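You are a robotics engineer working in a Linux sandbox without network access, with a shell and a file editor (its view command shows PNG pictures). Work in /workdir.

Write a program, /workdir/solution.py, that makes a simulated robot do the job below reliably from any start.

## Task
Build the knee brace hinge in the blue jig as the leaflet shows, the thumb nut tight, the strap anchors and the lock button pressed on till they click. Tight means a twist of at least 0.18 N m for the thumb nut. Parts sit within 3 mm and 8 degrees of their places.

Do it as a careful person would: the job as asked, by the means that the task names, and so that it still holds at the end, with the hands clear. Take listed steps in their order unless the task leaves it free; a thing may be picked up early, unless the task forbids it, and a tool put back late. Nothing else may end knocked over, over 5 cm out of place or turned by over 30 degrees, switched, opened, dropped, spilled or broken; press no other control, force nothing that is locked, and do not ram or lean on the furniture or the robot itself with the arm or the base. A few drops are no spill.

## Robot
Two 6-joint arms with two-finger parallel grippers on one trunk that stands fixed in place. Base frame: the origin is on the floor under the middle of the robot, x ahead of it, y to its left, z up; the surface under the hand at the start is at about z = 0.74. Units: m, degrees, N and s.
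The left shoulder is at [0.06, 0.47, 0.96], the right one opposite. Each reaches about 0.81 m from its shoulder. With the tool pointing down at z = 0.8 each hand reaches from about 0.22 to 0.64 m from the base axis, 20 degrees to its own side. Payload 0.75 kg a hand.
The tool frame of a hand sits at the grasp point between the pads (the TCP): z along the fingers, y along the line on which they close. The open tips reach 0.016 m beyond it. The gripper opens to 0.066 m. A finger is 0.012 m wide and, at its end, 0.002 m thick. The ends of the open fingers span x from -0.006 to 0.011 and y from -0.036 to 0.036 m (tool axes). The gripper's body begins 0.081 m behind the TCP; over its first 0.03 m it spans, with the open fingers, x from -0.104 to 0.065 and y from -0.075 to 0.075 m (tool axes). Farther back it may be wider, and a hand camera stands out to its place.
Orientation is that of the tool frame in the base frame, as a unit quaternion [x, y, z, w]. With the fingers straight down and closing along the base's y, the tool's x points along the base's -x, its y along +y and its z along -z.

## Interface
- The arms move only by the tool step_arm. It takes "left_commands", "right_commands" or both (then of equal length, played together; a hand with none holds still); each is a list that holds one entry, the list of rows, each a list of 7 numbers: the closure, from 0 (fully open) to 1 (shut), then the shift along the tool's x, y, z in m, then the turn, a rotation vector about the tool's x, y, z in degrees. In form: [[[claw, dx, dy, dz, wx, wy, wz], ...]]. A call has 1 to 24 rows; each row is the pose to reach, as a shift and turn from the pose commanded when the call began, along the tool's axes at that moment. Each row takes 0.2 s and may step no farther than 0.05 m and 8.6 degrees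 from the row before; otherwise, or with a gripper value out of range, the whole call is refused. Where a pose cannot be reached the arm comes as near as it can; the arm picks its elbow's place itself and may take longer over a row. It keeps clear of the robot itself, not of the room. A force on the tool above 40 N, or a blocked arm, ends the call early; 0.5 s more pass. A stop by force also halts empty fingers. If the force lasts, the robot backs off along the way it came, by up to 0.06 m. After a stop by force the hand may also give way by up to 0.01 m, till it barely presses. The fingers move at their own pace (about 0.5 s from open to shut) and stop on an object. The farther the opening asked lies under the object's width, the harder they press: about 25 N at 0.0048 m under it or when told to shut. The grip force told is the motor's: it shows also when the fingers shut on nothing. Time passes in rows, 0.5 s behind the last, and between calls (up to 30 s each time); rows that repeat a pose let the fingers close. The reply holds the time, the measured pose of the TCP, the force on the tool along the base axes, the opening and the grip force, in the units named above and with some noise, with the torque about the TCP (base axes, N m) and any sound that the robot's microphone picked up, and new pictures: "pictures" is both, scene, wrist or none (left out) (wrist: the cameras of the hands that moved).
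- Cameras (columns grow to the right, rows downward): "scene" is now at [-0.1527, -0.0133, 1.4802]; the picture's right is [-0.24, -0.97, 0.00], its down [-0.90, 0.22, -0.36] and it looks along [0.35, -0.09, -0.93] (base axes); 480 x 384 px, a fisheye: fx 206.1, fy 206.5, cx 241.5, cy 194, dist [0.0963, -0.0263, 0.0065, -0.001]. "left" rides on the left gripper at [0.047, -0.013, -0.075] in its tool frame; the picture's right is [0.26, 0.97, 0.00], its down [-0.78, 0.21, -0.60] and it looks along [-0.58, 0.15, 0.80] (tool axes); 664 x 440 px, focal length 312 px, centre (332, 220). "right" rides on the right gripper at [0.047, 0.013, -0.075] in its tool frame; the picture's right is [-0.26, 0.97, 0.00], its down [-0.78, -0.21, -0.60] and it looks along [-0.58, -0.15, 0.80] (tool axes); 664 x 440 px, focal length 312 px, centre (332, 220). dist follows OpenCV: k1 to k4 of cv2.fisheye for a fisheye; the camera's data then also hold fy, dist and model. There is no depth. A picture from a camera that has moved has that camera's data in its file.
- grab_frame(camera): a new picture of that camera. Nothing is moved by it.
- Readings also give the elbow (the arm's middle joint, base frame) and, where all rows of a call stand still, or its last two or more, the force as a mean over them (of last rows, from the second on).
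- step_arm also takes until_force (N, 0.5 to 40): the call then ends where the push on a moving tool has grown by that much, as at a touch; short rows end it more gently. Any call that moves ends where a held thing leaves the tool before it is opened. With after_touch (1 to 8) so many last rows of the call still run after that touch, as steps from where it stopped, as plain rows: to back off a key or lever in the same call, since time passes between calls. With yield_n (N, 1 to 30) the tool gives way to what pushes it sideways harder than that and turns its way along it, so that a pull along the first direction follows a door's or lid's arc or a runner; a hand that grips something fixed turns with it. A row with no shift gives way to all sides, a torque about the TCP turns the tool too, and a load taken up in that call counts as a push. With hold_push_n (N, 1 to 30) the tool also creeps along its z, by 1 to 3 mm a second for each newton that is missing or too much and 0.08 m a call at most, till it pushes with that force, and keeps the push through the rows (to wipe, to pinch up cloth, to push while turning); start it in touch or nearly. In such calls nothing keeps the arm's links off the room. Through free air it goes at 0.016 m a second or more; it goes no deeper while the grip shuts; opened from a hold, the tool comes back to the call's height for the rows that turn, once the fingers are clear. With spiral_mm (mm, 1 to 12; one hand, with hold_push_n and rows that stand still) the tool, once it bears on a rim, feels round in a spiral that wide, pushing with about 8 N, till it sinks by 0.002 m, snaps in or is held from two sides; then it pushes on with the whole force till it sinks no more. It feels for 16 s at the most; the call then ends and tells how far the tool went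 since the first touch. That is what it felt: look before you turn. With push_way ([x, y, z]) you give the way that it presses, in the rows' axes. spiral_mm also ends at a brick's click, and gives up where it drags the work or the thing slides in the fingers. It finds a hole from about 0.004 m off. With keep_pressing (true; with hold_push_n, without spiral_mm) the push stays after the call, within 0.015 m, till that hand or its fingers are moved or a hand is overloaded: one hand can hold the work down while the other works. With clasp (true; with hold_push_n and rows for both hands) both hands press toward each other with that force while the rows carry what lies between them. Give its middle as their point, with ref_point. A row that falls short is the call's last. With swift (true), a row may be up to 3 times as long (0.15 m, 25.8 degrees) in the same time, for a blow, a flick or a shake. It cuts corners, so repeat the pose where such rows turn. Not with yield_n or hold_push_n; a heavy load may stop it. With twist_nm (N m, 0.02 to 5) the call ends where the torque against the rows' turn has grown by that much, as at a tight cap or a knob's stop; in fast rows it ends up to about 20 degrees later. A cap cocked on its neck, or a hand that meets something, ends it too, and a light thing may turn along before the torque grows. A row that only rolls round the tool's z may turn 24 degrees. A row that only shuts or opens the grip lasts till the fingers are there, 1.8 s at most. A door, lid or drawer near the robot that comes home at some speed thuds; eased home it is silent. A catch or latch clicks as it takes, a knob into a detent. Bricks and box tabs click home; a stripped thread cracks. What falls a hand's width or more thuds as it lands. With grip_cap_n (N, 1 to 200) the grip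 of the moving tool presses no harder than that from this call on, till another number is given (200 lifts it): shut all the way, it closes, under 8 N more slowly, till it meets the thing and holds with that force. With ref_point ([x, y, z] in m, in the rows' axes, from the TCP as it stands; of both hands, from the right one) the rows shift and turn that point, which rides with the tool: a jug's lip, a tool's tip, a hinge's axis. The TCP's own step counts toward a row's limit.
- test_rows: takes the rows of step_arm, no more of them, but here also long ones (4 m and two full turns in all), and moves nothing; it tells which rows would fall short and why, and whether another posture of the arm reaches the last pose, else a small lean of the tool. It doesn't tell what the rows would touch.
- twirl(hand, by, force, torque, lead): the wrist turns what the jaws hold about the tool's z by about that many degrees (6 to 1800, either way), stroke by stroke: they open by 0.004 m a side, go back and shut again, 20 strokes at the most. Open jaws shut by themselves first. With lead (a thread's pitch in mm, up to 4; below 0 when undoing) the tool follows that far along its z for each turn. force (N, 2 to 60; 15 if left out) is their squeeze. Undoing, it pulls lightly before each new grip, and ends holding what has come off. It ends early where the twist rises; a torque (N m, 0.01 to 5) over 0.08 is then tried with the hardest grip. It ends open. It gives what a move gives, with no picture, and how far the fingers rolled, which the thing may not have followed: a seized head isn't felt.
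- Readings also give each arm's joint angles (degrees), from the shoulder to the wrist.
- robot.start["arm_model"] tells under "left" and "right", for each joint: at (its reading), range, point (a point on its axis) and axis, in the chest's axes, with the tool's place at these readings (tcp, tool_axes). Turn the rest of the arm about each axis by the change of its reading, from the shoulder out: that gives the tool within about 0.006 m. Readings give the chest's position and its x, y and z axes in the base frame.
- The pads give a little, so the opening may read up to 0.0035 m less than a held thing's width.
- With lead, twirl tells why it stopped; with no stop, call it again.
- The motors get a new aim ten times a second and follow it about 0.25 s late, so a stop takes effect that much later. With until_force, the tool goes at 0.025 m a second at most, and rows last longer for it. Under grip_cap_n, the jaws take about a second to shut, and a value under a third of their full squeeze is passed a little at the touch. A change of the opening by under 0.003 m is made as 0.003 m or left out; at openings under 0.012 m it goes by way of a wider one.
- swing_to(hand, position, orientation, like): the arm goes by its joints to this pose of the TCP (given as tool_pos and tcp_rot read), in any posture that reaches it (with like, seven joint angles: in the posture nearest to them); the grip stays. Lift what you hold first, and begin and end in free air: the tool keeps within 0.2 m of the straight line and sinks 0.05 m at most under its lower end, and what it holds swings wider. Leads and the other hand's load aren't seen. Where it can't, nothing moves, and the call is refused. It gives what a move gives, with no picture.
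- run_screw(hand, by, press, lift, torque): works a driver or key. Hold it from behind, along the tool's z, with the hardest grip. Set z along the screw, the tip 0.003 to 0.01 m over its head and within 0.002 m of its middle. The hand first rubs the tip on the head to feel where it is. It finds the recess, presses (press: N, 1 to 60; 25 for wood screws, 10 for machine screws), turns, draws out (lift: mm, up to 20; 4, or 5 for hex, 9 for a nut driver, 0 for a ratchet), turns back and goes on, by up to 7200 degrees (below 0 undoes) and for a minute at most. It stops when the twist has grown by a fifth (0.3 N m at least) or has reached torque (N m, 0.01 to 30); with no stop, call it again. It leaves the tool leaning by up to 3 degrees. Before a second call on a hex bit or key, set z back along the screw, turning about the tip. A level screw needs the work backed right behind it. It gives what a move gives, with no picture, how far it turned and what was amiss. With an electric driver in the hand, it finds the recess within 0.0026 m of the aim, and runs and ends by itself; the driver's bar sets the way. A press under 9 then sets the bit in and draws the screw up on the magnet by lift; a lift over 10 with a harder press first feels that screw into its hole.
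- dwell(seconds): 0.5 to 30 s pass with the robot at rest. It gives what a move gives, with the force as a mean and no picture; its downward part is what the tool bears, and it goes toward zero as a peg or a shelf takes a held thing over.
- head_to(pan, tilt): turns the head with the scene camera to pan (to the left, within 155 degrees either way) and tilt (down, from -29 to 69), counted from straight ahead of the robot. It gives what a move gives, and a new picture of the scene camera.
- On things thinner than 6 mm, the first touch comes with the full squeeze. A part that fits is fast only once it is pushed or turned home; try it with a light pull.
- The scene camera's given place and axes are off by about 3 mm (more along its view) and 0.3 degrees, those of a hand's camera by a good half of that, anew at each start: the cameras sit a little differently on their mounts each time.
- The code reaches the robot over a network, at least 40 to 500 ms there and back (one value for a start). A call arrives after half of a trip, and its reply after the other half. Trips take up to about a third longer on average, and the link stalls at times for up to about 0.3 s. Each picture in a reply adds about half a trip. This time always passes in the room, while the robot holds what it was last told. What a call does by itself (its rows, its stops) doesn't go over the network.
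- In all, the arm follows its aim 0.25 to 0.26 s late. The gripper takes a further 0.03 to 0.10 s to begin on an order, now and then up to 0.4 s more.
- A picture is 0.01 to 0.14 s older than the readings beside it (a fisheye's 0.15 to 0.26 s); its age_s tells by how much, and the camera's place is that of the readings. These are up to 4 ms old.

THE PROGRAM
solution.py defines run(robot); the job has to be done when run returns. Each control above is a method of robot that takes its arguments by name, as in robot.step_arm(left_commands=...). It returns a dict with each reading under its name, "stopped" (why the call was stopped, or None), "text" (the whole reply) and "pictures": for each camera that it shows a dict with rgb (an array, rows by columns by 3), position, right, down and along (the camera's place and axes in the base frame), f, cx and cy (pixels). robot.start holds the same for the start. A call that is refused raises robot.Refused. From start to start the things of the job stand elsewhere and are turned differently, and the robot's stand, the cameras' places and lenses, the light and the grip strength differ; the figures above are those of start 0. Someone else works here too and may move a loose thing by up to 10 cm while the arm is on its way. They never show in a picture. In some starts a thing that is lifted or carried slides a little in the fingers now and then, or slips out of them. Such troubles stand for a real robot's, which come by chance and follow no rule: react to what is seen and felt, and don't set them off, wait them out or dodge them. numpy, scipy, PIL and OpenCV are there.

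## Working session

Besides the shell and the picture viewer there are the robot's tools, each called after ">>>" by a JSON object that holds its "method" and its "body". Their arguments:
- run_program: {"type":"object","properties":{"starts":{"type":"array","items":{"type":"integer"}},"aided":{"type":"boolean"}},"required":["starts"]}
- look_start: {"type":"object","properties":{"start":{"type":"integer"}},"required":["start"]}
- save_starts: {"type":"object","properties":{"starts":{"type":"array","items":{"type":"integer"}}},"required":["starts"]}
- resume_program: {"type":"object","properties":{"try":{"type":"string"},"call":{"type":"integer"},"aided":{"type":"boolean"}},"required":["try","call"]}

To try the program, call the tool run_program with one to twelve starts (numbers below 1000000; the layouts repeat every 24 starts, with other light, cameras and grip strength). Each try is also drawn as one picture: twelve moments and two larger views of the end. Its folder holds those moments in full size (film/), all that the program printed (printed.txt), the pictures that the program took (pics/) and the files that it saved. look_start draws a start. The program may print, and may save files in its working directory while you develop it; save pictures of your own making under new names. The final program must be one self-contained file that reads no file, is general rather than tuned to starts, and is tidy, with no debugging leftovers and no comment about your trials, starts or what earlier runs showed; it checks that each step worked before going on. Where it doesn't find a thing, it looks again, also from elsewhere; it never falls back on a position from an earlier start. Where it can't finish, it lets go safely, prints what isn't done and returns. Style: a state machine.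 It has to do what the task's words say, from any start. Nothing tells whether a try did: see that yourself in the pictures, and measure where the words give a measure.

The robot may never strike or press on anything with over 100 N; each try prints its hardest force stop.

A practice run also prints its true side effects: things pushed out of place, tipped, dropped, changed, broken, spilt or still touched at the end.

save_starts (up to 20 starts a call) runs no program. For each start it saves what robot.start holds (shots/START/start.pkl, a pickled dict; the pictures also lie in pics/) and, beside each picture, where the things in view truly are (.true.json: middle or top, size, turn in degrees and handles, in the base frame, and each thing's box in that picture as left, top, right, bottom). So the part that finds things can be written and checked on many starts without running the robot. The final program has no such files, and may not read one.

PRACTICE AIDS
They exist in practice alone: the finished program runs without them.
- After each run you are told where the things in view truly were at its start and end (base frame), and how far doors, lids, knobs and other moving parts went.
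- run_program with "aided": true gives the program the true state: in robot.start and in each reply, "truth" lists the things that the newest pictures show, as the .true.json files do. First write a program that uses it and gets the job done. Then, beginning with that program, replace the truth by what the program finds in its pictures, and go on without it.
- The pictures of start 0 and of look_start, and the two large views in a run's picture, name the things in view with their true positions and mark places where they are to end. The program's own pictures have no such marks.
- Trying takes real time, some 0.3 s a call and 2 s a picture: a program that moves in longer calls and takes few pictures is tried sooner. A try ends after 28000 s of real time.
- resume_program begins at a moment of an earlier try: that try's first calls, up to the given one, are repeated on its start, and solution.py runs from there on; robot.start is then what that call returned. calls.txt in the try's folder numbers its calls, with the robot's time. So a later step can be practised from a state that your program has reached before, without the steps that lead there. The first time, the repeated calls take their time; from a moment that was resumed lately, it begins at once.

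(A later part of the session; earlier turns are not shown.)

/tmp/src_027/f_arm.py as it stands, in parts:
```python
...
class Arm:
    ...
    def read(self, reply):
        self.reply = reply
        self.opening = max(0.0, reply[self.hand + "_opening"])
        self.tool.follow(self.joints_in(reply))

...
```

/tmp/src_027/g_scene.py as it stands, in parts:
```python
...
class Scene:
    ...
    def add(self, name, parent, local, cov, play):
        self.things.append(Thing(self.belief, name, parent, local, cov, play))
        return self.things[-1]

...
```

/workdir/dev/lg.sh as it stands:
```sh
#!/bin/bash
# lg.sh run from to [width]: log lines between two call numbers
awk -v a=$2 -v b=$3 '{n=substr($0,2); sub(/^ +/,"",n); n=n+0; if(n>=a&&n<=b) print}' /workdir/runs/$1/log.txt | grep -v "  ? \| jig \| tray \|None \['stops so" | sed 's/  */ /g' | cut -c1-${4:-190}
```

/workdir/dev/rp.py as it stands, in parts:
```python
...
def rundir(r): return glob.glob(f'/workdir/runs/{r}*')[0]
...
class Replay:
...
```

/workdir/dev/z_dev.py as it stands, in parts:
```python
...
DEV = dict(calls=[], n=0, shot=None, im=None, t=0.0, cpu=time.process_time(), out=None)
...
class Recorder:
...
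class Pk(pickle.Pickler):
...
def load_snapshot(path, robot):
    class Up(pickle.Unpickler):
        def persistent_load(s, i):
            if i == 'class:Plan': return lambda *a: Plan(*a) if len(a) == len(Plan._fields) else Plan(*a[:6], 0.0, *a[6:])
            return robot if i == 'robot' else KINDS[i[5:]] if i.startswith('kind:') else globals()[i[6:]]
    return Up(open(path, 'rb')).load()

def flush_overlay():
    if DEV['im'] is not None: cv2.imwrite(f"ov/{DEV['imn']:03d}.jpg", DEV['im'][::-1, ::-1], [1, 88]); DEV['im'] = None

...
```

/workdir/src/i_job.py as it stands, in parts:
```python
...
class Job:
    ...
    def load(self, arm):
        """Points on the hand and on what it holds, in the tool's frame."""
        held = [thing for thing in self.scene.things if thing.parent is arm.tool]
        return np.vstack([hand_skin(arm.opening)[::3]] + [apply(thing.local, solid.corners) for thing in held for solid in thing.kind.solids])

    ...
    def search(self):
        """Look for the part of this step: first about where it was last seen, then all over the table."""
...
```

```bash
cd /workdir; cat > /tmp/u6.py <<'E'
exec(open('/workdir/dev/rp.py').read().split("if __name__")[0])
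os.system('rm -rf /tmp/rp'); os.makedirs('/tmp/rp'); os.chdir('/tmp/rp')
r='027_start14'
rob=Recorder(Replay(r,284)); job,state,DEV['n']=load_snapshot(rundir(r)+'/snap/284_search.pkl',rob); DEV.update(out=None,calls=[])
for a in job.arms.values(): a.robot=rob
t0=time.time()
try: print(job.search().__name__)
except StopIteration: print('ran out')
flush_overlay(); print(open('log.txt').read(),time.time()-t0)
with open('/tmp/found14.pkl','wb') as f: Pk(f).dump((job,'choose',0))
E
python3 /tmp/u6.py | cut -c1-190
```

```text
choose
[287  496.5]   left jig 0.77 n157 tries 1 d [-0.3  0.4  0.2  0.2 -0.   0.1] s 2
[287  496.5]   left tray 0.95 n59 tries 1 d [-2.9 -0.6 -0.2 -0.2  1.   0.7] s 197
[287  496.5]   left calf bar 0.00 n0 d [0. 0. 0. 0. 0. 0.] s 0
[287  496.5]   ? calf bar [0.598 0.098 0.758] yaw -96 leans False score 0.39 support 0.05 n5 plain 0.62
[287  496.5]   ? calf bar [0.597 0.096 0.781] yaw -96 leans True score 0.19 support 0.10 n11 plain 0.60
[287  496.5]   ? calf bar [0.33  0.126 0.758] yaw 84 leans False score 0.39 support 0.07 n6 plain 0.44
[287  496.5]   ? calf bar [0.33  0.126 0.757] yaw 84 leans True score 0.19 support 0.06 n5 plain 0.44
[287  496.5]   ? calf bar [0.52  0.175 0.74 ] yaw 0 leans False score 0.35 support 0.88 n56 plain 0.59
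[287  496.5]   ? calf bar [0.52  0.175 0.747] yaw 0 leans True score 0.15 support 0.66 n44 plain 0.59
[287  496.5]   ? calf bar [ 0.52  -0.095  0.74 ] yaw 180 leans False score 0.35 support 0.94 n44 plain 0.42
[287  496.5]   ? calf bar [ 0.52  -0.095  0.747] yaw 180 leans True score 0.15 support 0.57 n27 plain 0.42
[287  496.5]   ? calf bar [0.571 0.313 0.747] yaw -36 leans False score 0.35 support 0.06 n6 plain 0.70
[287  496.5]   ? calf bar [0.571 0.313 0.756] yaw -36 leans True score 0.15 support 0.05 n7 plain 0.86
[287  496.5]   ? calf bar [0.413 0.095 0.747] yaw 144 leans False score 0.35 support 0.04 n3 plain 0.50
[287  496.5]   ? calf bar [0.413 0.095 0.759] yaw 144 leans True score 0.15 support 0.03 n3 plain 0.53
[287  496.5]   ? calf bar [0.61  0.118 0.747] yaw -96 leans False score 0.32 support 0.07 n6 plain 0.60
[287  496.5]   ? calf bar [0.609 0.119 0.789] yaw -96 leans True score 0.12 support 0.06 n9 plain 0.61
[287  496.5]   ? calf bar [0.342 0.146 0.747] yaw 84 leans False score 0.32 support 0.08 n6 plain 0.43
[287  496.5]   ? calf bar [0.342 0.146 0.746] yaw 84 leans True score 0.12 support 0.05 n4 plain 0.44
[287  496.5]   ? calf bar [0.585 0.009 0.747] yaw -120 leans False score 0.31 support 0.02 n2 plain 0.64
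[287  496.5]   ? calf bar [0.581 0.008 0.805] yaw -120 leans True score 0.11 support 0.04 n6 plain 0.67
[287  496.5]   ? calf bar [0.351 0.144 0.747] yaw 60 leans False score 0.31 support 0.03 n2 plain 0.42
[287  496.5]   ? calf bar [0.351 0.143 0.762] yaw 60 leans True score 0.11 support 0.05 n4 plain 0.45
[288  530.9]     heal left [ 32.6 -37.1   2.3  -0.3   0.   -3. ]
[290  533.6]     heal right [ -74.2 -404.8   56.3  -16.    24.3  -37.6]
[291  533.6]   right jig 0.69 n9 tries 1 d [ 0.3 -0.3 -0.2 -0.   0.  -0. ] s 0
[291  533.6]   right tray 0.93 n28 tries 1 d [-2.9  0.3 -0.4 -0.1 -0.2  0.5] s 3
[291  533.6]   right calf bar 0.00 n0 d [0. 0. 0. 0. 0. 0.] s 0
[291  533.6]   ? calf bar [ 0.42  -0.356  0.747] yaw -168 leans False score 0.43 support 0.07 n5 plain 1.00
[291  533.6]   ? calf bar [ 0.42  -0.355  0.743] yaw -168 leans True score 0.23 support 0.11 n14 plain 0.78
[291  533.6]   ? calf bar [ 0.364 -0.092  0.747] yaw 12 leans False score 0.43 support 0.10 n7 plain 0.60
[291  533.6]   ? calf bar [ 0.364 -0.092  0.766] yaw 12 leans True score 0.23 support 0.13 n13 plain 0.59
[291  533.6]   ? calf bar [ 0.416 -0.093  0.747] yaw 0 leans False score 0.37 support 0.08 n5 plain 0.44
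[291  533.6]   ? calf bar [ 0.416 -0.093  0.766] yaw 0 leans True score 0.17 support 0.08 n5 plain 0.35
[291  533.6]   ? calf bar [ 0.416 -0.363  0.747] yaw 180 leans False score 0.37 support 0.12 n5 plain 0.95
[291  533.6]   ? calf bar [ 0.416 -0.362  0.743] yaw 180 leans True score 0.17 support 0.11 n12 plain 0.97
[291  533.6]   ? calf bar [ 0.546 -0.154  0.747] yaw -96 leans False score 0.31 support 0.05 n1 plain 0.22
[291  533.6]   ? calf bar [ 0.545 -0.154  0.778] yaw -96 leans True score 0.11 support 0.00 n0 plain 0.03
[291  533.6]   ? calf bar [ 0.278 -0.126  0.747] yaw 84 leans False score 0.31 support 0.12 n2 plain 0.12
[291  533.6]   ? calf bar [ 0.278 -0.126  0.748] yaw 84 leans True score 0.11 support 0.00 n0 plain 0.15
[292  537.4]     heal left [ 71.5 256.4  34.1  -0.5  12.1  29.1]
[293  537.4]   left jig 0.70 n34 tries 1 d [ 0.3  0.9 -0.4  0.2 -0.2 -0.1] s 2
[293  537.4]   left calf bar 0.00 n0 d [0. 0. 0. 0. 0. 0.] s 0
[294  541.1]     heal right [  24.2 -335.9   58.7   -8.4   20.   -90.9]
[295  541.1]   right jig 0.73 n37 tries 1 d [ 0.5 -1.2 -0.7 -0.2 -0.1  0. ] s 2
[295  541.1]   right calf bar 0.00 n0 d [0. 0. 0. 0. 0. 0.] s 0
[295  541.1]   ? calf bar [ 0.852 -0.543  0.74 ] yaw 180 leans False score 0.43 support 0.38 n10 plain 1.00
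[295  541.1]   ? calf bar [ 0.852 -0.273  0.74 ] yaw -0 leans False score 0.43 support 0.50 n11 plain 0.60
[295  541.1]   ? calf bar [ 0.476 -0.489  0.74 ] yaw 0 leans False score 0.42 support 0.25 n13 plain 1.00
[295  541.1]   ? calf bar [ 0.476 -0.759  0.74 ] yaw 180 leans False score 0.42 support 0.30 n13 plain 0.72
[295  541.1]   ? calf bar [ 0.734 -0.406  0.74 ] yaw 96 leans False score 0.40 support 0.27 n7 plain 1.00
[295  541.1]   ? calf bar [ 1.002 -0.378  0.74 ] yaw -84 leans False score 0.40 support 0.29 n7 plain 1.00
[295  541.1]   ? calf bar [ 0.33  -0.618  0.74 ] yaw 96 leans False score 0.35 support 0.39 n18 plain 0.52
[295  541.1]   ? calf bar [ 0.598 -0.59   0.74 ] yaw -84 leans False score 0.35 support 0.39 n18 plain 0.31
[295  541.1]   ? calf bar [ 0.805 -0.635  0.74 ] yaw 156 leans False score 0.35 support 0.14 n3 plain 1.00
[295  541.1]   ? calf bar [ 0.915 -0.389  0.74 ] yaw -24 leans False score 0.35 support 0.17 n4 plain 1.00
[296  544.9]     heal left [-39.1 -71.5  -0.3  -0.2   0.8   9.5]
[297  544.9]   left jig 0.90 n36 tries 1 d [ 1.4  0.4  0.9  0.  -0.1  0.1] s 2
[297  544.9]   left tray 0.95 n54 tries 1 d [-3.3 -0.2 -0.7 -0.3  0.8  0.5] s 113
[297  544.9]   left calf bar 0.04 n4 d [ -5.7  16.6  -0.    0.   -0.  -29.3] s 148
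[297  544.9]   ? calf bar [0.496 0.387 0.747] yaw 0 leans False score 0.44 support 0.33 n14 plain 0.61
[297  544.9]   ? calf bar [0.496 0.386 0.742] yaw 0 leans True score 0.24 support 0.36 n16 plain 0.61
[297  544.9]   ? calf bar [0.496 0.117 0.747] yaw 180 leans False score 0.44 support 0.34 n12 plain 0.44
[297  544.9]   ? calf bar [0.494 0.117 0.751] yaw 180 leans True score 0.24 support 0.44 n11 plain 0.44
[297  544.9]   ? calf bar [0.44  0.392 0.747] yaw 12 leans False score 0.40 support 0.04 n2 plain 0.60
[297  544.9]   ? calf bar [0.44  0.392 0.742] yaw 12 leans True score 0.20 support 0.03 n2 plain 0.60
[297  544.9]   ? calf bar [0.496 0.128 0.747] yaw -168 leans False score 0.40 support 0.08 n3 plain 0.43
[297  544.9]   ? calf bar [0.496 0.128 0.749] yaw -168 leans True score 0.20 support 0.05 n3 plain 0.43
[297  544.9]   ? calf bar [0.376 0.136 0.747] yaw 168 leans False score 0.37 support 0.07 n5 plain 0.93
[297  544.9]   ? calf bar [0.377 0.136 0.751] yaw 168 leans True score 0.17 support 0.06 n5 plain 0.90
[297  544.9]   ? calf bar [0.432 0.4   0.747] yaw -12 leans False score 0.37 support 0.22 n16 plain 0.98
[297  544.9]   ? calf bar [0.432 0.4   0.742] yaw -12 leans True score 0.17 support 0.21 n16 plain 0.98
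[297  544.9]   ? calf bar [0.325 0.309 0.747] yaw 36 leans False score 0.35 support 0.06 n4 plain 0.71
[297  544.9]   ? calf bar [0.325 0.309 0.741] yaw 36 leans True score 0.15 support 0.05 n4 plain 0.72
[297  544.9]   ? calf bar [0.483 0.091 0.747] yaw -144 leans False score 0.35 support 0.03 n2 plain 0.44
[297  544.9]   ? calf bar [0.483 0.091 0.761] yaw -144 leans True score 0.15 support 0.05 n3 plain 0.44
[297  544.9]   ? calf bar [0.333 0.211 0.747] yaw 24 leans False score 0.34 support 0.06 n3 plain 0.30
[297  544.9]   ? calf bar [0.333 0.211 0.741] yaw 24 leans True score 0.14 support 0.06 n3 plain 0.28
[297  544.9]   ? calf bar [ 0.443 -0.035  0.747] yaw -156 leans False score 0.34 support 0.04 n2 plain 0.43
[297  544.9]   ? calf bar [ 0.443 -0.035  0.748] yaw -156 leans True score 0.14 support 0.06 n3 plain 0.42
[298  548.9]     heal right [-39.1  73.2  -0.3   1.6  -1.2  -9.5]
[299  548.9]   right jig 0.75 n28 tries 1 d [ 0.6 -0.3  0.5  0.  -0.1 -0. ] s 0
[299  548.9]   right tray 0.95 n40 tries 1 d [-3.4  0.6 -1.1 -0.2 -0.1  0.7] s 22
[299  548.9]   right calf bar 0.00 n0 d [0. 0. 0. 0. 0. 0.] s 0
[299  548.9]   ? calf bar [ 0.304 -0.484  0.74 ] yaw 12 leans False score 0.39 support 0.12 n5 plain 0.61
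[299  548.9]   ? calf bar [ 0.36  -0.748  0.74 ] yaw -168 leans False score 0.39 support 0.15 n5 plain 0.43
[299  548.9]   ? calf bar [ 0.388 -0.359  0.747] yaw 180 leans False score 0.39 support 0.11 n5 plain 0.98
[299  548.9]   ? calf bar [ 0.388 -0.358  0.742] yaw 180 leans True score 0.19 support 0.05 n3 plain 0.80
[299  548.9]   ? calf bar [ 0.388 -0.089  0.747] yaw -0 leans False score 0.39 support 0.07 n6 plain 0.97
[299  548.9]   ? calf bar [ 0.388 -0.09   0.787] yaw -0 leans True score 0.19 support 0.09 n9 plain 0.71
[299  548.9]   ? calf bar [ 0.372 -0.264  0.747] yaw 168 leans False score 0.34 support 0.01 n1 plain 0.98
[299  548.9]   ? calf bar [ 0.373 -0.263  0.756] yaw 168 leans True score 0.14 support 0.08 n10 plain 0.77
[299  548.9]   ? calf bar [0.428 0.    0.747] yaw -12 leans False score 0.34 support 0.02 n2 plain 0.59
[299  548.9]   ? calf bar [ 0.425 -0.     0.759] yaw -12 leans True score 0.14 support 0.13 n12 plain 0.59
[299  548.9]   ? calf bar [ 0.34  -0.236  0.747] yaw 168 leans False score 0.34 support 0.07 n6 plain 0.53
[299  548.9]   ? calf bar [ 0.343 -0.235  0.748] yaw 168 leans True score 0.14 support 0.15 n12 plain 0.59
[299  548.9]   ? calf bar [0.396 0.028 0.747] yaw -12 leans False score 0.34 support 0.16 n10 plain 0.43
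[299  548.9]   ? calf bar [0.401 0.025 0.759] yaw -12 leans True score 0.14 support 0.00 n0 plain 0.00
[299  548.9]   ? calf bar [ 0.464 -0.266  0.747] yaw -132 leans False score 0.31 support 0.04 n3 plain 0.59
[299  548.9]   ? calf bar [ 0.464 -0.266  0.766] yaw -132 leans True score 0.11 support 0.08 n7 plain 0.65
[299  548.9]   ? calf bar [ 0.264 -0.086  0.747] yaw 48 leans False score 0.31 support 0.04 n2 plain 0.35
[299  548.9]   ? calf bar [ 0.265 -0.086  0.743] yaw 48 leans True score 0.11 support 0.10 n7 plain 0.33
[300  553.2]     heal left [ 50.8   5.6 -17.    1.1 -10.7 -27.5]
[301  553.2]   left jig 0.71 n47 tries 1 d [ 0.1  0.2 -0.5  0.1 -0.2 -0.2] s 1
[301  553.2]   left calf bar 0.00 n0 d [0. 0. 0. 0. 0. 0.] s 0
[302  557.6]     heal right [ 48.7  -3.4 -15.9  -2.1  -8.3  27.9]
[303  557.6]   right jig 0.84 n53 tries 1 d [ 0.4 -0.7 -0.8 -0.2 -0.1  0. ] s 1
[303  557.6]   right calf bar 0.00 n0 d [0. 0. 0. 0. 0. 0.] s 0
[303  557.6]   ? calf bar [ 0.74  -0.438  0.74 ] yaw 108 leans False score 0.42 support 0.33 n9 plain 1.00
[303  557.6]   ? calf bar [ 0.996 -0.354  0.74 ] yaw -72 leans False score 0.42 support 0.32 n7 plain 1.00
[303  557.6]   ? calf bar [ 0.884 -0.284  0.74 ] yaw -12 leans False score 0.36 support 0.40 n10 plain 1.00
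[303  557.6]   ? calf bar [ 0.828 -0.548  0.74 ] yaw 168 leans False score 0.36 support 0.43 n9 plain 0.60
[303  557.6]   ? calf bar [ 0.915 -0.611  0.74 ] yaw -156 leans False score 0.35 support 0.31 n5 plain 0.43
[303  557.6]   ? calf bar [ 0.805 -0.365  0.74 ] yaw 24 leans False score 0.35 support 0.33 n7 plain 0.60
[303  557.6]   ? calf bar [ 0.824 -0.316  0.74 ] yaw 12 leans False score 0.31 support 0.35 n9 plain 0.89
[303  557.6]   ? calf bar [ 0.88 -0.58  0.74] yaw -168 leans False score 0.31 support 0.41 n9 plain 0.59
[304  561.0]     heal left [176.2  13.3   1.3  -1.7  -6.8 -36.6]
[305  561.0]   left jig 0.76 n47 tries 1 d [ 1.   0.2  0.3  0.1 -0.1  0. ] s 1
[305  561.0]   left tray 0.84 n27 tries 1 d [-4.8  0.3  0.   0.1  1.   0.3] s 70
[305  561.0]   left calf bar 0.00 n0 d [0. 0. 0. 0. 0. 0.] s 0
[305  561.0]   ? calf bar [0.524 0.384 0.747] yaw -12 leans False score 0.39 support 0.21 n17 plain 0.81
[305  561.0]   ? calf bar [0.524 0.384 0.742] yaw -12 leans True score 0.19 support 0.31 n29 plain 0.85
[305  561.0]   ? calf bar [0.468 0.12  0.747] yaw 168 leans False score 0.39 support 0.16 n13 plain 0.59
[305  561.0]   ? calf bar [0.468 0.12  0.758] yaw 168 leans True score 0.19 support 0.09 n7 plain 0.59
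[305  561.0]   ? calf bar [0.539 0.369 0.747] yaw -36 leans False score 0.34 support 0.02 n2 plain 0.79
[305  561.0]   ? calf bar [0.539 0.369 0.742] yaw -36 leans True score 0.14 support 0.04 n3 plain 0.49
[305  561.0]   ? calf bar [0.381 0.151 0.747] yaw 144 leans False score 0.34 support 0.02 n2 plain 0.58
[305  561.0]   ? calf bar [0.381 0.151 0.749] yaw 144 leans True score 0.14 support 0.02 n2 plain 0.50
[305  561.0]   ? calf bar [0.608 0.198 0.758] yaw -108 leans False score 0.33 support 0.04 n5 plain 0.66
[305  561.0]   ? calf bar [0.608 0.202 0.789] yaw -108 leans True score 0.13 support 0.05 n8 plain 0.59
[305  561.0]   ? calf bar [0.352 0.282 0.758] yaw 72 leans False score 0.33 support 0.06 n5 plain 0.37
[305  561.0]   ? calf bar [0.351 0.28  0.748] yaw 72 leans True score 0.13 support 0.06 n5 plain 0.34
[305  561.0]   ? calf bar [0.567 0.241 0.747] yaw -36 leans False score 0.32 support 0.02 n1 plain 0.82
[305  561.0]   ? calf bar [0.567 0.241 0.775] yaw -36 leans True score 0.12 support 0.04 n4 plain 0.79
[305  561.0]   ? calf bar [0.409 0.023 0.747] yaw 144 leans False score 0.32 support 0.03 n2 plain 0.21
[305  561.0]   ? calf bar [0.409 0.023 0.749] yaw 144 leans True score 0.12 support 0.01 n1 plain 0.17
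[305  561.0]   ? calf bar [0.52  0.324 0.747] yaw -12 leans False score 0.30 support 0.09 n9 plain 0.93
[305  561.0]   ? calf bar [0.519 0.324 0.752] yaw -12 leans True score 0.10 support 0.12 n7 plain 0.78
[305  561.0]   ? calf bar [0.464 0.06  0.747] yaw 168 leans False score 0.30 support 0.05 n5 plain 0.75
[305  561.0]   ? calf bar [0.464 0.06  0.758] yaw 168 leans True score 0.10 support 0.22 n11 plain 0.43
[306  564.6]     heal right [174.2  -9.9   2.1  -1.1  -3.7  36.3]
[307  564.6]   right jig 0.82 n49 tries 1 d [ 0.6  0.1  0.2 -0.  -0.1  0. ] s 1
[307  564.6]   right tray 0.92 n24 tries 1 d [-2.8  0.5  1.1  0.2 -0.1  0.6] s 7
[307  564.6]   right calf bar 0.00 n0 d [0. 0. 0. 0. 0. 0.] s 0
[307  564.6]   ? calf bar [ 0.578 -0.178  0.747] yaw -96 leans False score 0.39 support 0.06 n4 plain 0.56
[307  564.6]   ? calf bar [ 0.578 -0.18   0.786] yaw -96 leans True score 0.19 support 0.12 n18 plain 0.76
[307  564.6]   ? calf bar [ 0.31  -0.15   0.747] yaw 84 leans False score 0.39 support 0.09 n5 plain 0.38
[307  564.6]   ? calf bar [ 0.31  -0.154  0.751] yaw 84 leans True score 0.19 support 0.03 n1 plain 0.19
[307  564.6]   ? calf bar [ 0.578 -0.19   0.747] yaw -84 leans False score 0.38 support 0.06 n4 plain 0.57
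[307  564.6]   ? calf bar [ 0.578 -0.19   0.779] yaw -84 leans True score 0.18 support 0.07 n8 plain 0.45
[307  564.6]   ? calf bar [ 0.31  -0.218  0.747] yaw 96 leans False score 0.38 support 0.08 n4 plain 0.43
[307  564.6]   ? calf bar [ 0.31  -0.218  0.766] yaw 96 leans True score 0.18 support 0.19 n13 plain 0.43
[307  564.6]   ? calf bar [ 0.459 -0.255  0.747] yaw -156 leans False score 0.37 support 0.04 n2 plain 0.29
[307  564.6]   ? calf bar [ 0.458 -0.254  0.756] yaw -156 leans True score 0.17 support 0.12 n5 plain 0.25
[307  564.6]   ? calf bar [ 0.349 -0.009  0.747] yaw 24 leans False score 0.37 support 0.04 n1 plain 0.17
[307  564.6]   ? calf bar [ 0.349 -0.009  0.783] yaw 24 leans True score 0.17 support 0.14 n5 plain 0.29
[308  568.1]     heal left [ 66.7  20.7 -14.4  -1.9  -7.2 -15.4]
[309  568.1]   left jig 0.86 n48 tries 1 d [ 0.8  0.   0.   0.  -0.2 -0.1] s 1
[309  568.1]   left calf bar 0.00 n0 d [0. 0. 0. 0. 0. 0.] s 0
[310  571.5]     heal right [ 65.3 -19.8 -14.    1.1  -5.4  15.5]
[311  571.5]   right jig 0.76 n38 tries 1 d [ 0.5 -0.1 -0.1 -0.  -0.2  0. ] s 0
[311  571.5]   right calf bar 0.00 n0 d [0. 0. 0. 0. 0. 0.] s 0
[311  571.5]   ? calf bar [ 0.852 -0.539  0.74 ] yaw 180 leans False score 0.43 support 0.60 n15 plain 0.83
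[311  571.5]   ? calf bar [ 0.852 -0.269  0.74 ] yaw -0 leans False score 0.43 support 0.50 n12 plain 0.59
[311  571.5]   ? calf bar [ 0.785 -0.463  0.74 ] yaw 36 leans False score 0.39 support 0.13 n5 plain 1.00
[311  571.5]   ? calf bar [ 0.943 -0.681  0.74 ] yaw -144 leans False score 0.39 support 0.09 n3 plain 0.83
[311  571.5]   ? calf bar [ 0.908 -0.272  0.74 ] yaw -12 leans False score 0.38 support 0.04 n1 plain 0.60
[311  571.5]   ? calf bar [ 0.852 -0.536  0.74 ] yaw 168 leans False score 0.38 support 0.15 n4 plain 0.82
[311  571.5]   ? calf bar [ 0.74  -0.574  0.74 ] yaw 108 leans False score 0.37 support 0.17 n5 plain 0.53
[311  571.5]   ? calf bar [ 0.996 -0.49   0.74 ] yaw -72 leans False score 0.37 support 0.19 n4 plain 0.43
[311  571.5]   ? calf bar [ 0.979 -0.467  0.74 ] yaw -36 leans False score 0.34 support 0.12 n3 plain 0.44
[311  571.5]   ? calf bar [ 0.821 -0.685  0.74 ] yaw 144 leans False score 0.34 support 0.09 n2 plain 0.21
[312  576.0]     heal left [-124.4  147.5   -2.     1.3    6.1   43.3]
[313  576.0]   left jig 0.00 n0 tries 1 d [0. 0. 0. 0. 0. 0.] s 0
[313  576.0]   left tray 0.91 n20 tries 1 d [-4.9 -0.1 -1.9  0.1  0.8 -0.1] s 17
[313  576.0]   left calf bar 0.00 n0 d [ 0.  0.  0.  0.  0. -0.] s 0
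[313  576.0]   ? calf bar [0.432 0.396 0.747] yaw 12 leans False score 0.43 support 0.04 n3 plain 0.50
[313  576.0]   ? calf bar [0.432 0.396 0.742] yaw 12 leans True score 0.23 support 0.24 n19 plain 0.18
[313  576.0]   ? calf bar [0.488 0.132 0.747] yaw -168 leans False score 0.43 support 0.06 n4 plain 0.43
[313  576.0]   ? calf bar [0.488 0.132 0.749] yaw -168 leans True score 0.23 support 0.21 n11 plain 0.39
[313  576.0]   ? calf bar [0.52  0.388 0.747] yaw -12 leans False score 0.41 support 0.31 n15 plain 0.05
[313  576.0]   ? calf bar [0.52  0.388 0.742] yaw -12 leans True score 0.21 support 0.44 n23 plain 0.03
[313  576.0]   ? calf bar [0.464 0.124 0.747] yaw 168 leans False score 0.41 support 0.23 n16 plain 0.32
[313  576.0]   ? calf bar [0.464 0.124 0.758] yaw 168 leans True score 0.21 support 0.27 n18 plain 0.31
[314  580.5]     heal right [-122.6 -155.4   -1.3   -0.3    4.   -43.3]
[315  580.5]   right jig 0.00 n0 tries 1 d [0. 0. 0. 0. 0. 0.] s 0
[315  580.5]   right calf bar 0.00 n0 d [0. 0. 0. 0. 0. 0.] s 0
[315  580.5]   ? calf bar [ 0.364 -0.488  0.74 ] yaw 12 leans False score 0.44 support 0.16 n9 plain 1.00
[315  580.5]   ? calf bar [ 0.42  -0.752  0.74 ] yaw -168 leans False score 0.44 support 0.14 n8 plain 1.00
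[315  580.5]   ? calf bar [ 0.509 -0.493  0.74 ] yaw 24 leans False score 0.31 support 0.03 n1 plain 1.00
[315  580.5]   ? calf bar [ 0.619 -0.739  0.74 ] yaw -156 leans False score 0.31 support 0.04 n1 plain 0.59
[316  584.5]     heal left [-42.4  56.6   6.3   0.3   5.1  36. ]
[317  584.5]   left calf bar 0.00 n0 d [0. 0. 0. 0. 0. 0.] s 0
[317  584.5]   ? calf bar [0.856 0.504 0.74 ] yaw 168 leans False score 0.33 support 0.47 n9 plain 1.00
[317  584.5]   ? calf bar [0.912 0.768 0.74 ] yaw -12 leans False score 0.33 support 0.60 n9 plain 0.61
[318  588.6]     heal right [-39.4 -58.9  10.4   1.1   2.2 -36.1]
[319  588.6]   right calf bar 0.00 n0 d [0. 0. 0. 0. 0. 0.] s 0
[319  588.6]   ? calf bar [ 0.892 -0.696  0.74 ] yaw -168 leans False score 0.43 support 0.30 n7 plain 1.00
[319  588.6]   ? calf bar [ 0.836 -0.432  0.74 ] yaw 12 leans False score 0.43 support 0.27 n7 plain 1.00
[319  588.6]   ? calf bar [ 0.801 -0.535  0.74 ] yaw 156 leans False score 0.39 support 0.13 n3 plain 0.60
[319  588.6]   ? calf bar [ 0.911 -0.289  0.74 ] yaw -24 leans False score 0.39 support 0.29 n5 plain 0.42
[319  588.6]   ? calf bar [ 0.852 -0.607  0.74 ] yaw 180 leans False score 0.36 support 0.39 n11 plain 1.00
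[319  588.6]   ? calf bar [ 0.852 -0.337  0.74 ] yaw -0 leans False score 0.36 support 0.38 n9 plain 0.59
[319  588.6]   ? calf bar [ 0.852 -0.571  0.74 ] yaw 180 leans False score 0.34 support 0.43 n12 plain 0.62
[319  588.6]   ? calf bar [ 0.852 -0.301  0.74 ] yaw -0 leans False score 0.34 support 0.38 n9 plain 0.48
[319  588.6]   ? calf bar [ 0.979 -0.467  0.74 ] yaw -36 leans False score 0.33 support 0.19 n4 plain 1.00
[319  588.6]   ? calf bar [ 0.821 -0.685  0.74 ] yaw 144 leans False score 0.33 support 0.17 n3 plain 0.65
[320  592.6]     heal left [ 169.4 -255.   -23.2   -0.2  -20.4  -11. ]
[321  592.6]   left jig 0.74 n106 tries 1 d [ 0.5  0.8 -0.1  0.3 -0.2 -0.1] s 5
[321  592.6]   left calf bar 0.00 n0 d [0. 0. 0. 0. 0. 0.] s 0
[322  596.8]     heal right [167.1 271.6 -16.8   3.1 -22.2  11.9]
[323  596.8]   right jig 0.71 n96 tries 1 d [-0.3 -0.5  0.2 -0.2  0.1 -0.1] s 1
[323  596.8]   right calf bar 0.00 n0 d [0. 0. 0. 0. 0. 0.] s 0
[324  600.8]     heal left [-197.  -291.6   26.6    4.9   18.6  -52.4]
[325  600.8]   left jig 0.77 n151 tries 1 d [ 0.8 -0.5  1.2  0.1 -0.1 -0.1] s 4
[325  600.8]   left tray 0.96 n90 tries 1 d [-2.9  0.3 -0.6 -0.   0.8  0.8] s 263
[325  600.8]   left calf bar 0.03 n3 d [ -7.1  -3.9   0.1  -0.    0.  -24.3] s 78
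[325  600.8]   ? calf bar [ 0.548 -0.104  0.74 ] yaw -168 leans False score 0.42 support 0.86 n36 plain 0.81
[325  600.8]   ? calf bar [ 0.544 -0.103  0.783] yaw -168 leans True score 0.22 support 0.14 n13 plain 0.97
[325  600.8]   ? calf bar [0.492 0.16  0.74 ] yaw 12 leans False score 0.42 support 0.91 n43 plain 1.00
[325  600.8]   ? calf bar [0.492 0.16  0.749] yaw 12 leans True score 0.22 support 0.25 n21 plain 1.00
[325  600.8]   ? calf bar [0.606 0.09  0.747] yaw -96 leans False score 0.35 support 0.05 n3 plain 1.00
[325  600.8]   ? calf bar [0.606 0.09  0.778] yaw -96 leans True score 0.15 support 0.09 n12 plain 1.00
[325  600.8]   ? calf bar [0.338 0.118 0.747] yaw 84 leans False score 0.35 support 0.09 n7 plain 0.81
[325  600.8]   ? calf bar [0.338 0.119 0.752] yaw 84 leans True score 0.15 support 0.05 n5 plain 0.84
[325  600.8]   ? calf bar [0.524 0.38  0.747] yaw -12 leans False score 0.34 support 0.21 n16 plain 0.82
[325  600.8]   ? calf bar [0.524 0.379 0.742] yaw -12 leans True score 0.14 support 0.28 n24 plain 1.00
[325  600.8]   ? calf bar [0.468 0.116 0.747] yaw 168 leans False score 0.34 support 0.16 n17 plain 1.00
[325  600.8]   ? calf bar [0.468 0.116 0.758] yaw 168 leans True score 0.14 support 0.21 n25 plain 0.99
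[325  600.8]   ? calf bar [0.519 0.375 0.747] yaw -24 leans False score 0.33 support 0.03 n3 plain 0.83
[325  600.8]   ? calf bar [0.519 0.375 0.742] yaw -24 leans True score 0.13 support 0.05 n6 plain 1.00
[325  600.8]   ? calf bar [0.409 0.129 0.747] yaw 156 leans False score 0.33 support 0.02 n3 plain 1.00
[325  600.8]   ? calf bar [0.409 0.129 0.758] yaw 156 leans True score 0.13 support 0.02 n3 plain 1.00
[325  600.8]   ? calf bar [0.568 0.114 0.747] yaw -48 leans False score 0.32 support 0.05 n2 plain 0.61
[325  600.8]   ? calf bar [0.568 0.114 0.775] yaw -48 leans True score 0.12 support 0.10 n8 plain 0.61
[325  600.8]   ? calf bar [ 0.368 -0.066  0.747] yaw 132 leans False score 0.32 support 0.13 n6 plain 0.44
[325  600.8]   ? calf bar [ 0.366 -0.064  0.774] yaw 132 leans True score 0.12 support 0.10 n6 plain 0.43
[325  600.8]   + calf bar [0.516 0.167 0.74 ] 2 leans False 0 d [-0.2  0.2  0.4  0.  -0.1  0. ] s 0 | seen [515.7 166.9 740.4] true [0.514, 0.077] foot 0.74 yaw -87.0 tilt 0
 12.640201091766357
```

```bash
cd /workdir; for d in runs/027_* runs/026_*; do echo $d $(grep -E " (tray|jig) [01]\.[0-9]+ n" $d/log.txt | awk '{ if ($NF>25) c[$0~/tray/?"tray":"jig"]++; n++} END {print n, "tray", c["tray"]+0, "jig", c["jig"]+0}'); done; grep -E " tray [01]\.[0-9]+ n" runs/027_start14/log.txt | cut -c1-110 | awk 'NR%3==0' | head -24; grep -E " tray [01]\.[0-9]+ n" runs/027_start13/log.txt | cut -c1-110 | awk 'NR%4==0' | tail -12
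```

```text
runs/027_start10 236 tray 2 jig 0
runs/027_start11 233 tray 1 jig 0
runs/027_start12 238 tray 7 jig 0
runs/027_start13 247 tray 10 jig 0
runs/027_start14 121 tray 6 jig 0
runs/027_start15 246 tray 13 jig 0
runs/027_start16 243 tray 1 jig 0
runs/027_start17 67 tray 0 jig 0
runs/027_start18 248 tray 1 jig 0
runs/027_start19 248 tray 1 jig 0
runs/027_start7 294 tray 0 jig 0
runs/027_start9 299 tray 1 jig 0
runs/026_start0 377 tray 3 jig 0
runs/026_start1 250 tray 0 jig 0
runs/026_start2 351 tray 3 jig 0
runs/026_start3 252 tray 3 jig 0
runs/026_start4 250 tray 1 jig 0
runs/026_start5 260 tray 1 jig 0
runs/026_start6 271 tray 1 jig 0
runs/026_start7 124 tray 0 jig 0
runs/026_start8 382 tray 0 jig 0
runs/026_start9 163 tray 1 jig 0
[  9   20.3]   left tray 0.97 n74 tries 1 d [-0.1  0.3 -0.5 -0.  -0.  -0. ] s 0
[ 19   44.4]   left tray 0.92 n24 tries 1 d [-1.2 -1.3  1.1 -0.2  0.  -0.2] s 1
[ 41   77.6]   left tray 0.00 n0 tries 1 d [ 0.2 -0.1  0.  -0.  -0.   0.1] s 0
[ 70  129.4]   right tray 0.97 n67 tries 1 d [-0.3  0.4 -0.4  0.  -0.1  0. ] s 1
[ 93  165.8]   right tray 0.00 n0 tries 1 d [-0.4 -0.8 -1.1 -0.3  0.   0.1] s 0
[172  302.5]   left tray 0.96 n44 tries 1 d [ 0.4 -0.1 -0.4  0.1  0.   0.1] s 5
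[209  361.6]   left tray 0.92 n23 tries 1 d [-0.9  1.1 -1.   0.2 -0.  -0.2] s 2
[227  387.1]   left tray 0.00 n0 tries 1 d [0. 0. 0. 0. 0. 0.] s 0
[236  406.9]   left tray 0.84 n49 tries 1 d [ 0.  -0.8 -0.2 -0.1  0.  -0.1] s 1
[275  471.9]   right tray 0.67 n42 tries 1 d [-0.5 -2.3  1.8 -1.  -0.4  0. ] s 39
[291  533.6]   right tray 0.94 n29 tries 1 d [-3.   0.3 -0.4 -0.1 -0.2  0.6] s 3
[305  561.0]   left tray 0.88 n28 tries 1 d [-4.7  0.3  0.   0.1  1.   0.3] s 70
[325  600.8]   left tray 0.96 n88 tries 1 d [-2.9  0.3 -0.6 -0.   0.8  0.7] s 257
[194  293.2]   left tray 0.83 n10 tries 1 d [ 0.1  0.1 -0.4  0.1 -0.   0.1] s 2
[235  350.9]   left tray 0.88 n15 tries 1 d [-0.7  0.5 -0.4  0.  -0.  -0.1] s 0
[249  370.2]   left tray 0.96 n52 tries 1 d [ 0.3  0.1 -0.8  0.1 -0.1  0. ] s 2
[287  435.0]   left tray 0.97 n74 tries 1 d [ 0.3 -0.4  0.  -0.1  0.   0.1] s 2
[307  470.3]   right tray 0.71 n50 tries 1 d [ 0.2 -0.9  0.6 -0.7  0.1  0.1] s 21
[339  510.2]   right tray 0.93 n27 tries 1 d [ 0.6  0.3  0.1  0.   0.1 -0.1] s 0
[374  571.4]   right tray 0.95 n61 tries 1 d [ 2.2  1.3  0.9  0.3  0.1 -0.4] s 42
[392  595.4]   right tray 0.53 n9 tries 1 d [ 1.6  1.4 -0.2  0.  -0.2 -0.6] s 19
[403  617.4]   left tray 0.97 n59 tries 1 d [ 1.1 -0.1  0.2  0.1 -0.2 -0.4] s 7
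[442  671.2]   left tray 0.88 n14 tries 1 d [ 0.4  0.2 -0.3  0.  -0.1 -0.1] s 0
[657 1077.4]   right tray 0.76 n13 tries 1 d [ 2.1  0.1  0.1  0.1 -0.4 -0.3] s 51
[671 1102.1]   left tray 0.75 n42 tries 1 d [ 1.3 -0.1  0.4 -0.1 -0.3 -0.3] s 19
```

```bash
cd /workdir; cat > /tmp/u7.py <<'E'
import pickle,sys,numpy as np
for r in sys.argv[1:]:
    C=pickle.load(open(f'/workdir/runs/{r}/calls.pkl','rb')); last={}; names=set()
    for n,name,kw,rep in C:
        T=rep.get('truth'); T=T.get('things',T) if isinstance(T,dict) else T
        for t in T or []:
            names.add(t['name'])
            if any(k in t['name'] for k in ('pin','plate','tray','jig')) and t['centre'][0]<0.5 and t['foot_top_z'][0]<0.76:
                k=t['name']; c=np.array(t['centre'])
                if k in last and np.abs(c-last[k][1]).max()>0.0015: print(r,k,last[k][0],'->',n,last[k][1],c); last[k]=(n,c)
                last[k]=(n,last.get(k,(0,c))[1])
print(names)
E
python3 /tmp/u7.py 027_start14 027_start13 027_start15 027_start12 027_start10 026_start0 026_start3; dev/lg.sh 027_start15 275 345 150 | grep -v "jig\|cuff" | head -70
```

```text
027_start14 red stop pin 237 -> 299 [ 0.388 -0.111  0.765] [ 0.386 -0.111  0.765]
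027_start14 green stop pin 237 -> 328 [ 0.392 -0.069  0.765] [ 0.39  -0.07   0.765]
027_start13 green stop pin 250 -> 346 [ 0.392 -0.069  0.765] [ 0.394 -0.068  0.765]
027_start13 red stop pin 199 -> 346 [ 0.39  -0.111  0.765] [ 0.392 -0.11   0.765]
027_start13 angle plate 381 -> 382 [ 0.417 -0.19   0.762] [ 0.419 -0.188  0.762]
027_start15 angle plate 310 -> 311 [ 0.456 -0.191  0.762] [ 0.458 -0.19   0.762]
027_start15 green stop pin 253 -> 314 [ 0.417 -0.075  0.765] [ 0.419 -0.073  0.765]
027_start15 red stop pin 237 -> 314 [ 0.42  -0.116  0.765] [ 0.422 -0.115  0.765]
027_start15 angle plate 401 -> 402 [ 0.458 -0.19   0.762] [ 0.46  -0.191  0.762]
027_start10 angle plate 332 -> 333 [ 0.408 -0.191  0.762] [ 0.408 -0.189  0.762]
026_start3 angle plate 366 -> 367 [ 0.415 -0.212  0.762] [ 0.418 -0.212  0.762]
026_start3 green stop pin 396 -> 397 [ 0.393 -0.091  0.765] [ 0.394 -0.093  0.766]
026_start3 red stop pin 397 -> 398 [ 0.39  -0.133  0.765] [ 0.391 -0.135  0.765]
{'angle plate', 'arm sling', 'long thigh bar', 'round knee pad', 'thumb nut', 'hinge hub', 'padded cuff', 'nylon washer', 'lock button', 'red stop pin', 'hinge spares carton', 'knee brace hinge leaflet', 'short calf bar', 'green stop pin', 'strap anchor', 'hinge parts board'}
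[276 499.8] right calf bar 0.90 n153 d [-0.5 -0.6 -0.4 0. -0.1 0.1] s 2 | seen [395.3 259.9 757.6] true [0.403, 0.163] foot 0.758 yaw -86.0 tilt 0
[277 503.2] hover: miss [-3.5 -0.1 7.6] [-0.1 -0. -0.1] F [-3. 3. 1.] open 33.9
[278 503.2] right calf bar 0.93 n168 d [ 0.6 0.1 2. 0.2 0.2 -0.1] s 22 | seen [396.1 260.1 760. ] true [0.403, 0.163] foot 0.758 yaw -86.0 tilt 0
[279 505.3] glide: miss [-1.4 -1.3 6.5] [-0.4 -0.5 0.2] F [-3. 3. 2.] open 33.9
[280 506.6] glide: miss [ 0. -2.3 6.4] [-0.4 -0.9 -0.2] F [-4. 4. 5.] open 34.2
[281 507.8] glide: miss [ 0.3 -2.4 6.4] [-0.4 -0.8 -0.2] F [-3. 2. 4.] open 33.9
[282 509.1] glide: miss [ 0.9 -2.2 6.4] [-0.4 -1. -0.2] F [-4. 4. 5.] open 34.2
[283 510.5] glide: miss [ 1. -2.3 6.4] [-0.5 -1. -0.1] F [-5. 3. 5.] open 34.2
[284 512.8] hover: miss [-4.6 -2.5 15.6] [ 0.1 0.1 -0.4] F [-3. 3. 1.] open 33.9
[285 514.2] glide: miss [-2.5 -2.3 11.4] [-0.1 0. -0.2] F [-3. 3. 2.] open 33.9
[286 515.5] glide: miss [-1.3 -0.2 6.5] [ 0. 0.1 -0.2] F [-3. 4. 1.] open 33.9
[287 516.7] glide: miss [ 0.4 -1.7 5.6] [-0.2 -0.2 -0.2] F [-4. 4. 4.] open 33.9
[288 518.1] glide: miss [ 0.7 -1.7 5.6] [-0.2 -0.2 -0.2] F [-4. 3. 4.] open 33.9
[289 519.5] glide: miss [ 1.2 -2. 5.9] [-0.3 -0.5 -0.2] F [-3. 1. 4.] open 33.9
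[290 521.8] hover: miss [-2.4 -1.8 12.6] [ 0.1 0. -0.1] F [-3. 4. 2.] open 33.9
[291 521.8] right calf bar 0.88 n167 d [-0.1 0.1 1.2 0.3 0.1 -0.1] s 8 | seen [396.1 260.5 759.6] true [0.403, 0.164] foot 0.758 yaw -86.0 tilt 0
[292 524.0] glide: miss [-2.1 -1.7 7. ] [ 0.4 -0.1 -0. ] F [-4. 3. 1.] open 33.9
[293 525.3] glide: miss [-0.8 -2. 5.3] [ 0.2 -0.3 -0.2] F [-4. 3. 2.] open 33.9
[294 526.6] glide: miss [-0. -2.3 5.1] [ 0.1 -0.3 -0.2] F [-3. 2. 3.] open 33.9
[295 528.0] glide: miss [ 1.1 -3. 5.3] [-0.1 -0.5 -0.3] F [-2. 1. 2.] open 33.9
[296 529.3] glide: miss [ 1.2 -3. 5.2] [-0.1 -0.5 -0.3] F [-3. 2. 4.] open 33.9
[297 531.6] hover: miss [-4.1 -3.2 15.3] [-0. 0.1 -0.1] F [-3. 2. 2.] open 33.9
[298 532.9] glide: miss [-3. -2.7 10.6] [-0.2 0.2 -0.2] F [-3. 4. 2.] open 33.9
[299 534.3] glide: miss [-1.1 -1.3 8.5] [-0.3 -0.1 -0.2] F [-2. 2. 1.] open 33.9
[300 535.6] glide: miss [-0.1 -1.5 5.2] [-0.2 -0.1 -0.1] F [-3. 3. 4.] open 33.9
[301 537.0] glide: miss [ 0.7 -2.3 5.4] [-0.4 -0.3 -0.1] F [-2. 1. 2.] open 33.9
[302 538.3] glide: miss [ 0.9 -2.3 5.4] [-0.5 -0.4 -0.1] F [-5. 2. 4.] open 33.9
[303 540.7] hover: miss [-3.3 -1.8 12. ] [-0.1 0. -0. ] F [-3. 4. 2.] open 33.9
[304 542.0] glide: miss [-2.8 -2.3 7.2] [-0.1 0. -0.1] F [-3. 3. 1.] open 33.9
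[305 543.3] glide: miss [-0.8 -1.3 5.3] [-0.3 -0. -0.1] F [-5. 3. 3.] open 33.9
[306 544.6] glide: miss [-0.1 -1.7 5.4] [-0.3 -0.2 -0.2] F [-3. 3. 4.] open 33.9
[307 546.0] glide: miss [ 0.4 -1.9 5.4] [-0.3 -0.3 -0.2] F [-5. 2. 3.] open 34.2
[308 547.3] glide: miss [ 0.7 -2. 5.3] [-0.4 -0.3 -0.2] F [-3. 2. 3.] open 33.9
[309 548.6] sink 5.3: miss [ 1.1 -2. 5.3] [-0.4 -0.4 -0.3] F [-2. 3. 5.] open 33.9
[310 549.9] sink 5.3: miss [ 1.2 -2.1 5.3] [-0.4 -0.4 -0.3] F [-3. 3. 4.] open 33.9
[310 549.9] grasp: miss [ 1.2 -2.1 5.3] [-0.4 -0.4 -0.3] F [-3. 3. 4.] open 33.9
[311 551.4] opening 20.7 of 22
[312 553.3] == place step 9 cpu 27 at 09:26:22
[314 557.7] right hub 0.00 n0 d [0. 0. 0. 0. 0. 0.] s 0 | seen [591.6 15.9 762.4] true [0.599, 0.01] foot 0.762 yaw -92.0 tilt 0
[314 557.7] right washer 0.00 n0 d [0. 0. 0. 0. 0. 0.] s 0 | seen [591.3 15.3 775.2] true [0.591, 0.01] foot 0.775 yaw -52.0 tilt 0
[314 557.7] right calf bar 0.84 n98 d [-0.8 0.7 1. 0.4 -0.4 0.4] s 2 | seen [592.1 -17.7 835.2] true [0.593, -0.115] foot 0.834 yaw -89.0 tilt 0
[315 561.1] hover: miss [ 2.1 -2.2 11.7] [-0.2 0.2 -0.4] F [ 0. -0. 1.] open 20.7
[316 561.1] right hub 0.00 n0 d [0. 0. 0. 0. 0. 0.] s 0 | seen [591.6 15.9 762.4] true [0.599, 0.01] foot 0.762 yaw -92.0 tilt 0
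[316 561.1] right washer 0.00 n0 d [0. 0. 0. 0. 0. 0.] s 0 | seen [591.4 15.4 775.2] true [0.591, 0.01] foot 0.775 yaw -52.0 tilt 0
[316 561.1] right calf bar 0.91 n125 d [-0.2 0.3 -0.1 0. 0.1 0.1] s 1 | seen [592.3 16.4 822.6] true [0.593, -0.081] foot 0.821 yaw -90.0 tilt 0
[317 563.2] glide: miss [ 1.7 -1.1 8.8] [-0.1 0.1 0.2] F [ 1. -1. 0.] open 20.7
[318 564.6] glide: miss [0.8 0.1 3.6] [-0. 0.2 0.1] F [ 1. -0. 0.] open 20.7
[319 565.7] glide: miss [0.6 0.2 2.3] [-0. 0.2 0.1] F [0. 0. 1.] open 20.7
[320 566.8] glide: miss [-0.9 0.5 -0.5] [0.1 0.2 0.2] F [-1. 1. 1.] open 20.7
[321 569.2] hover: miss [-2.1 -3.4 11.3] [-0.1 -0.1 -0.2] F [ 1. -1. 1.] open 20.7
[322 570.5] glide: miss [-0.7 -1.7 7.6] [-0.1 -0.2 -0.1] F [-0. -1. 1.] open 20.7
[323 571.8] glide: miss [-0.6 -0.8 2.8] [-0.1 -0.2 -0.2] F [ 0. 0. -1.] open 20.7
[324 572.9] glide: miss [ 0.2 -0.1 1.2] [-0.1 -0.2 -0.2] F [-0. -1. 1.] open 20.7
[325 574.0] glide: miss [ 0.4 1. -2. ] [ 0. -0.1 -0.2] F [ 0. -2. 1.] open 20.7
[326 576.4] hover: miss [-0.9 -2. 10.5] [ 0.1 -0. -0. ] F [0. 0. 1.] open 20.7
[327 576.4] right hub 0.00 n0 d [0. 0. 0. 0. 0. 0.] s 0 | seen [591.6 15.9 762.4] true [0.599, 0.01] foot 0.762 yaw -91.0 tilt 0
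[327 576.4] right washer 0.00 n0 d [0. 0. 0. 0. 0. 0.] s 0 | seen [591.4 15.3 775.2] true [0.591, 0.01] foot 0.775 yaw -52.0 tilt 0
[327 576.4] right calf bar 0.94 n135 d [ 0. 0.1 -0.8 -0.2 0.2 -0. ] s 3 | seen [593.8 13.9 817.7] true [0.593, -0.084] foot 0.817 yaw -90.0 tilt 1
[328 578.6] glide: miss [-0.4 -1.9 4.4] [ 0.1 0.3 -0.3] F [ 0. -1. 0.] open 20.7
[329 580.0] glide: miss [-0.5 0. -0.7] [ 0.1 0.3 -0.3] F [-1. -1. 1.] open 20.7
[331 581.4] right calf bar 0.88 n126 d [-0.4 0.5 -0.3 -0. -0.5 0.2] s 0 | seen [591.4 14.5 802.4] true [0.591, -0.083] foot 0.801 yaw -90.0 tilt 1
[331 581.4] entered 24 at 24.3 tilt 0.2: miss [0.2 0.2 0.3] [-0.1 0.1 -0.1] F [ 0. -1. 0.] open 20.7
[332 584.3] sink 18.8: miss [0.4 0.4 1.2] [-0.2 0.2 -0.2] F [ 1. -0. 1.] open 20.7
[333 585.4] sink 1.2: miss [ 0.4 0.2 -0.1] [-0.3 0.2 -0.3] F [-1. 1. 0.] open 20.7
[334 585.4] right calf bar 0.89 n109 d [ 0.1 0. 0. 0. 0.1 -0. ] s 0 | seen [591.8 15.1 783.1] true [0.591, -0.083] foot 0.782 yaw -91.0 tilt 1
[334 585.4] entered 5 at 5.0 tilt 0.5: miss [ 0.8 -0.2 -0.4] [-0.4 0.3 -0.4] F [-1. 1. 0.] open 20.7
[334 585.4] == release step 9 cpu 29 at 09:28:06
[336 589.3] == check step 9 cpu 29 at 09:28:13
[338 591.5] right calf bar 0.96 n101 d [ 0.9 1.1 0.4 0.5 -0.1 -0.5] s 3 | seen [592.5 16.7 778.5] true [0.591, -0.083] foot 0.778 yaw -91.0 tilt 0
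[338 591.5] right hub 0.75 n17 d [-0. -0.2 -0.7 -0.1 -0.1 -0. ] s 2 | seen [592.3 16.4 761.8] true [0.599, 0.01] foot 0.762 yaw -91.0 tilt 0
```

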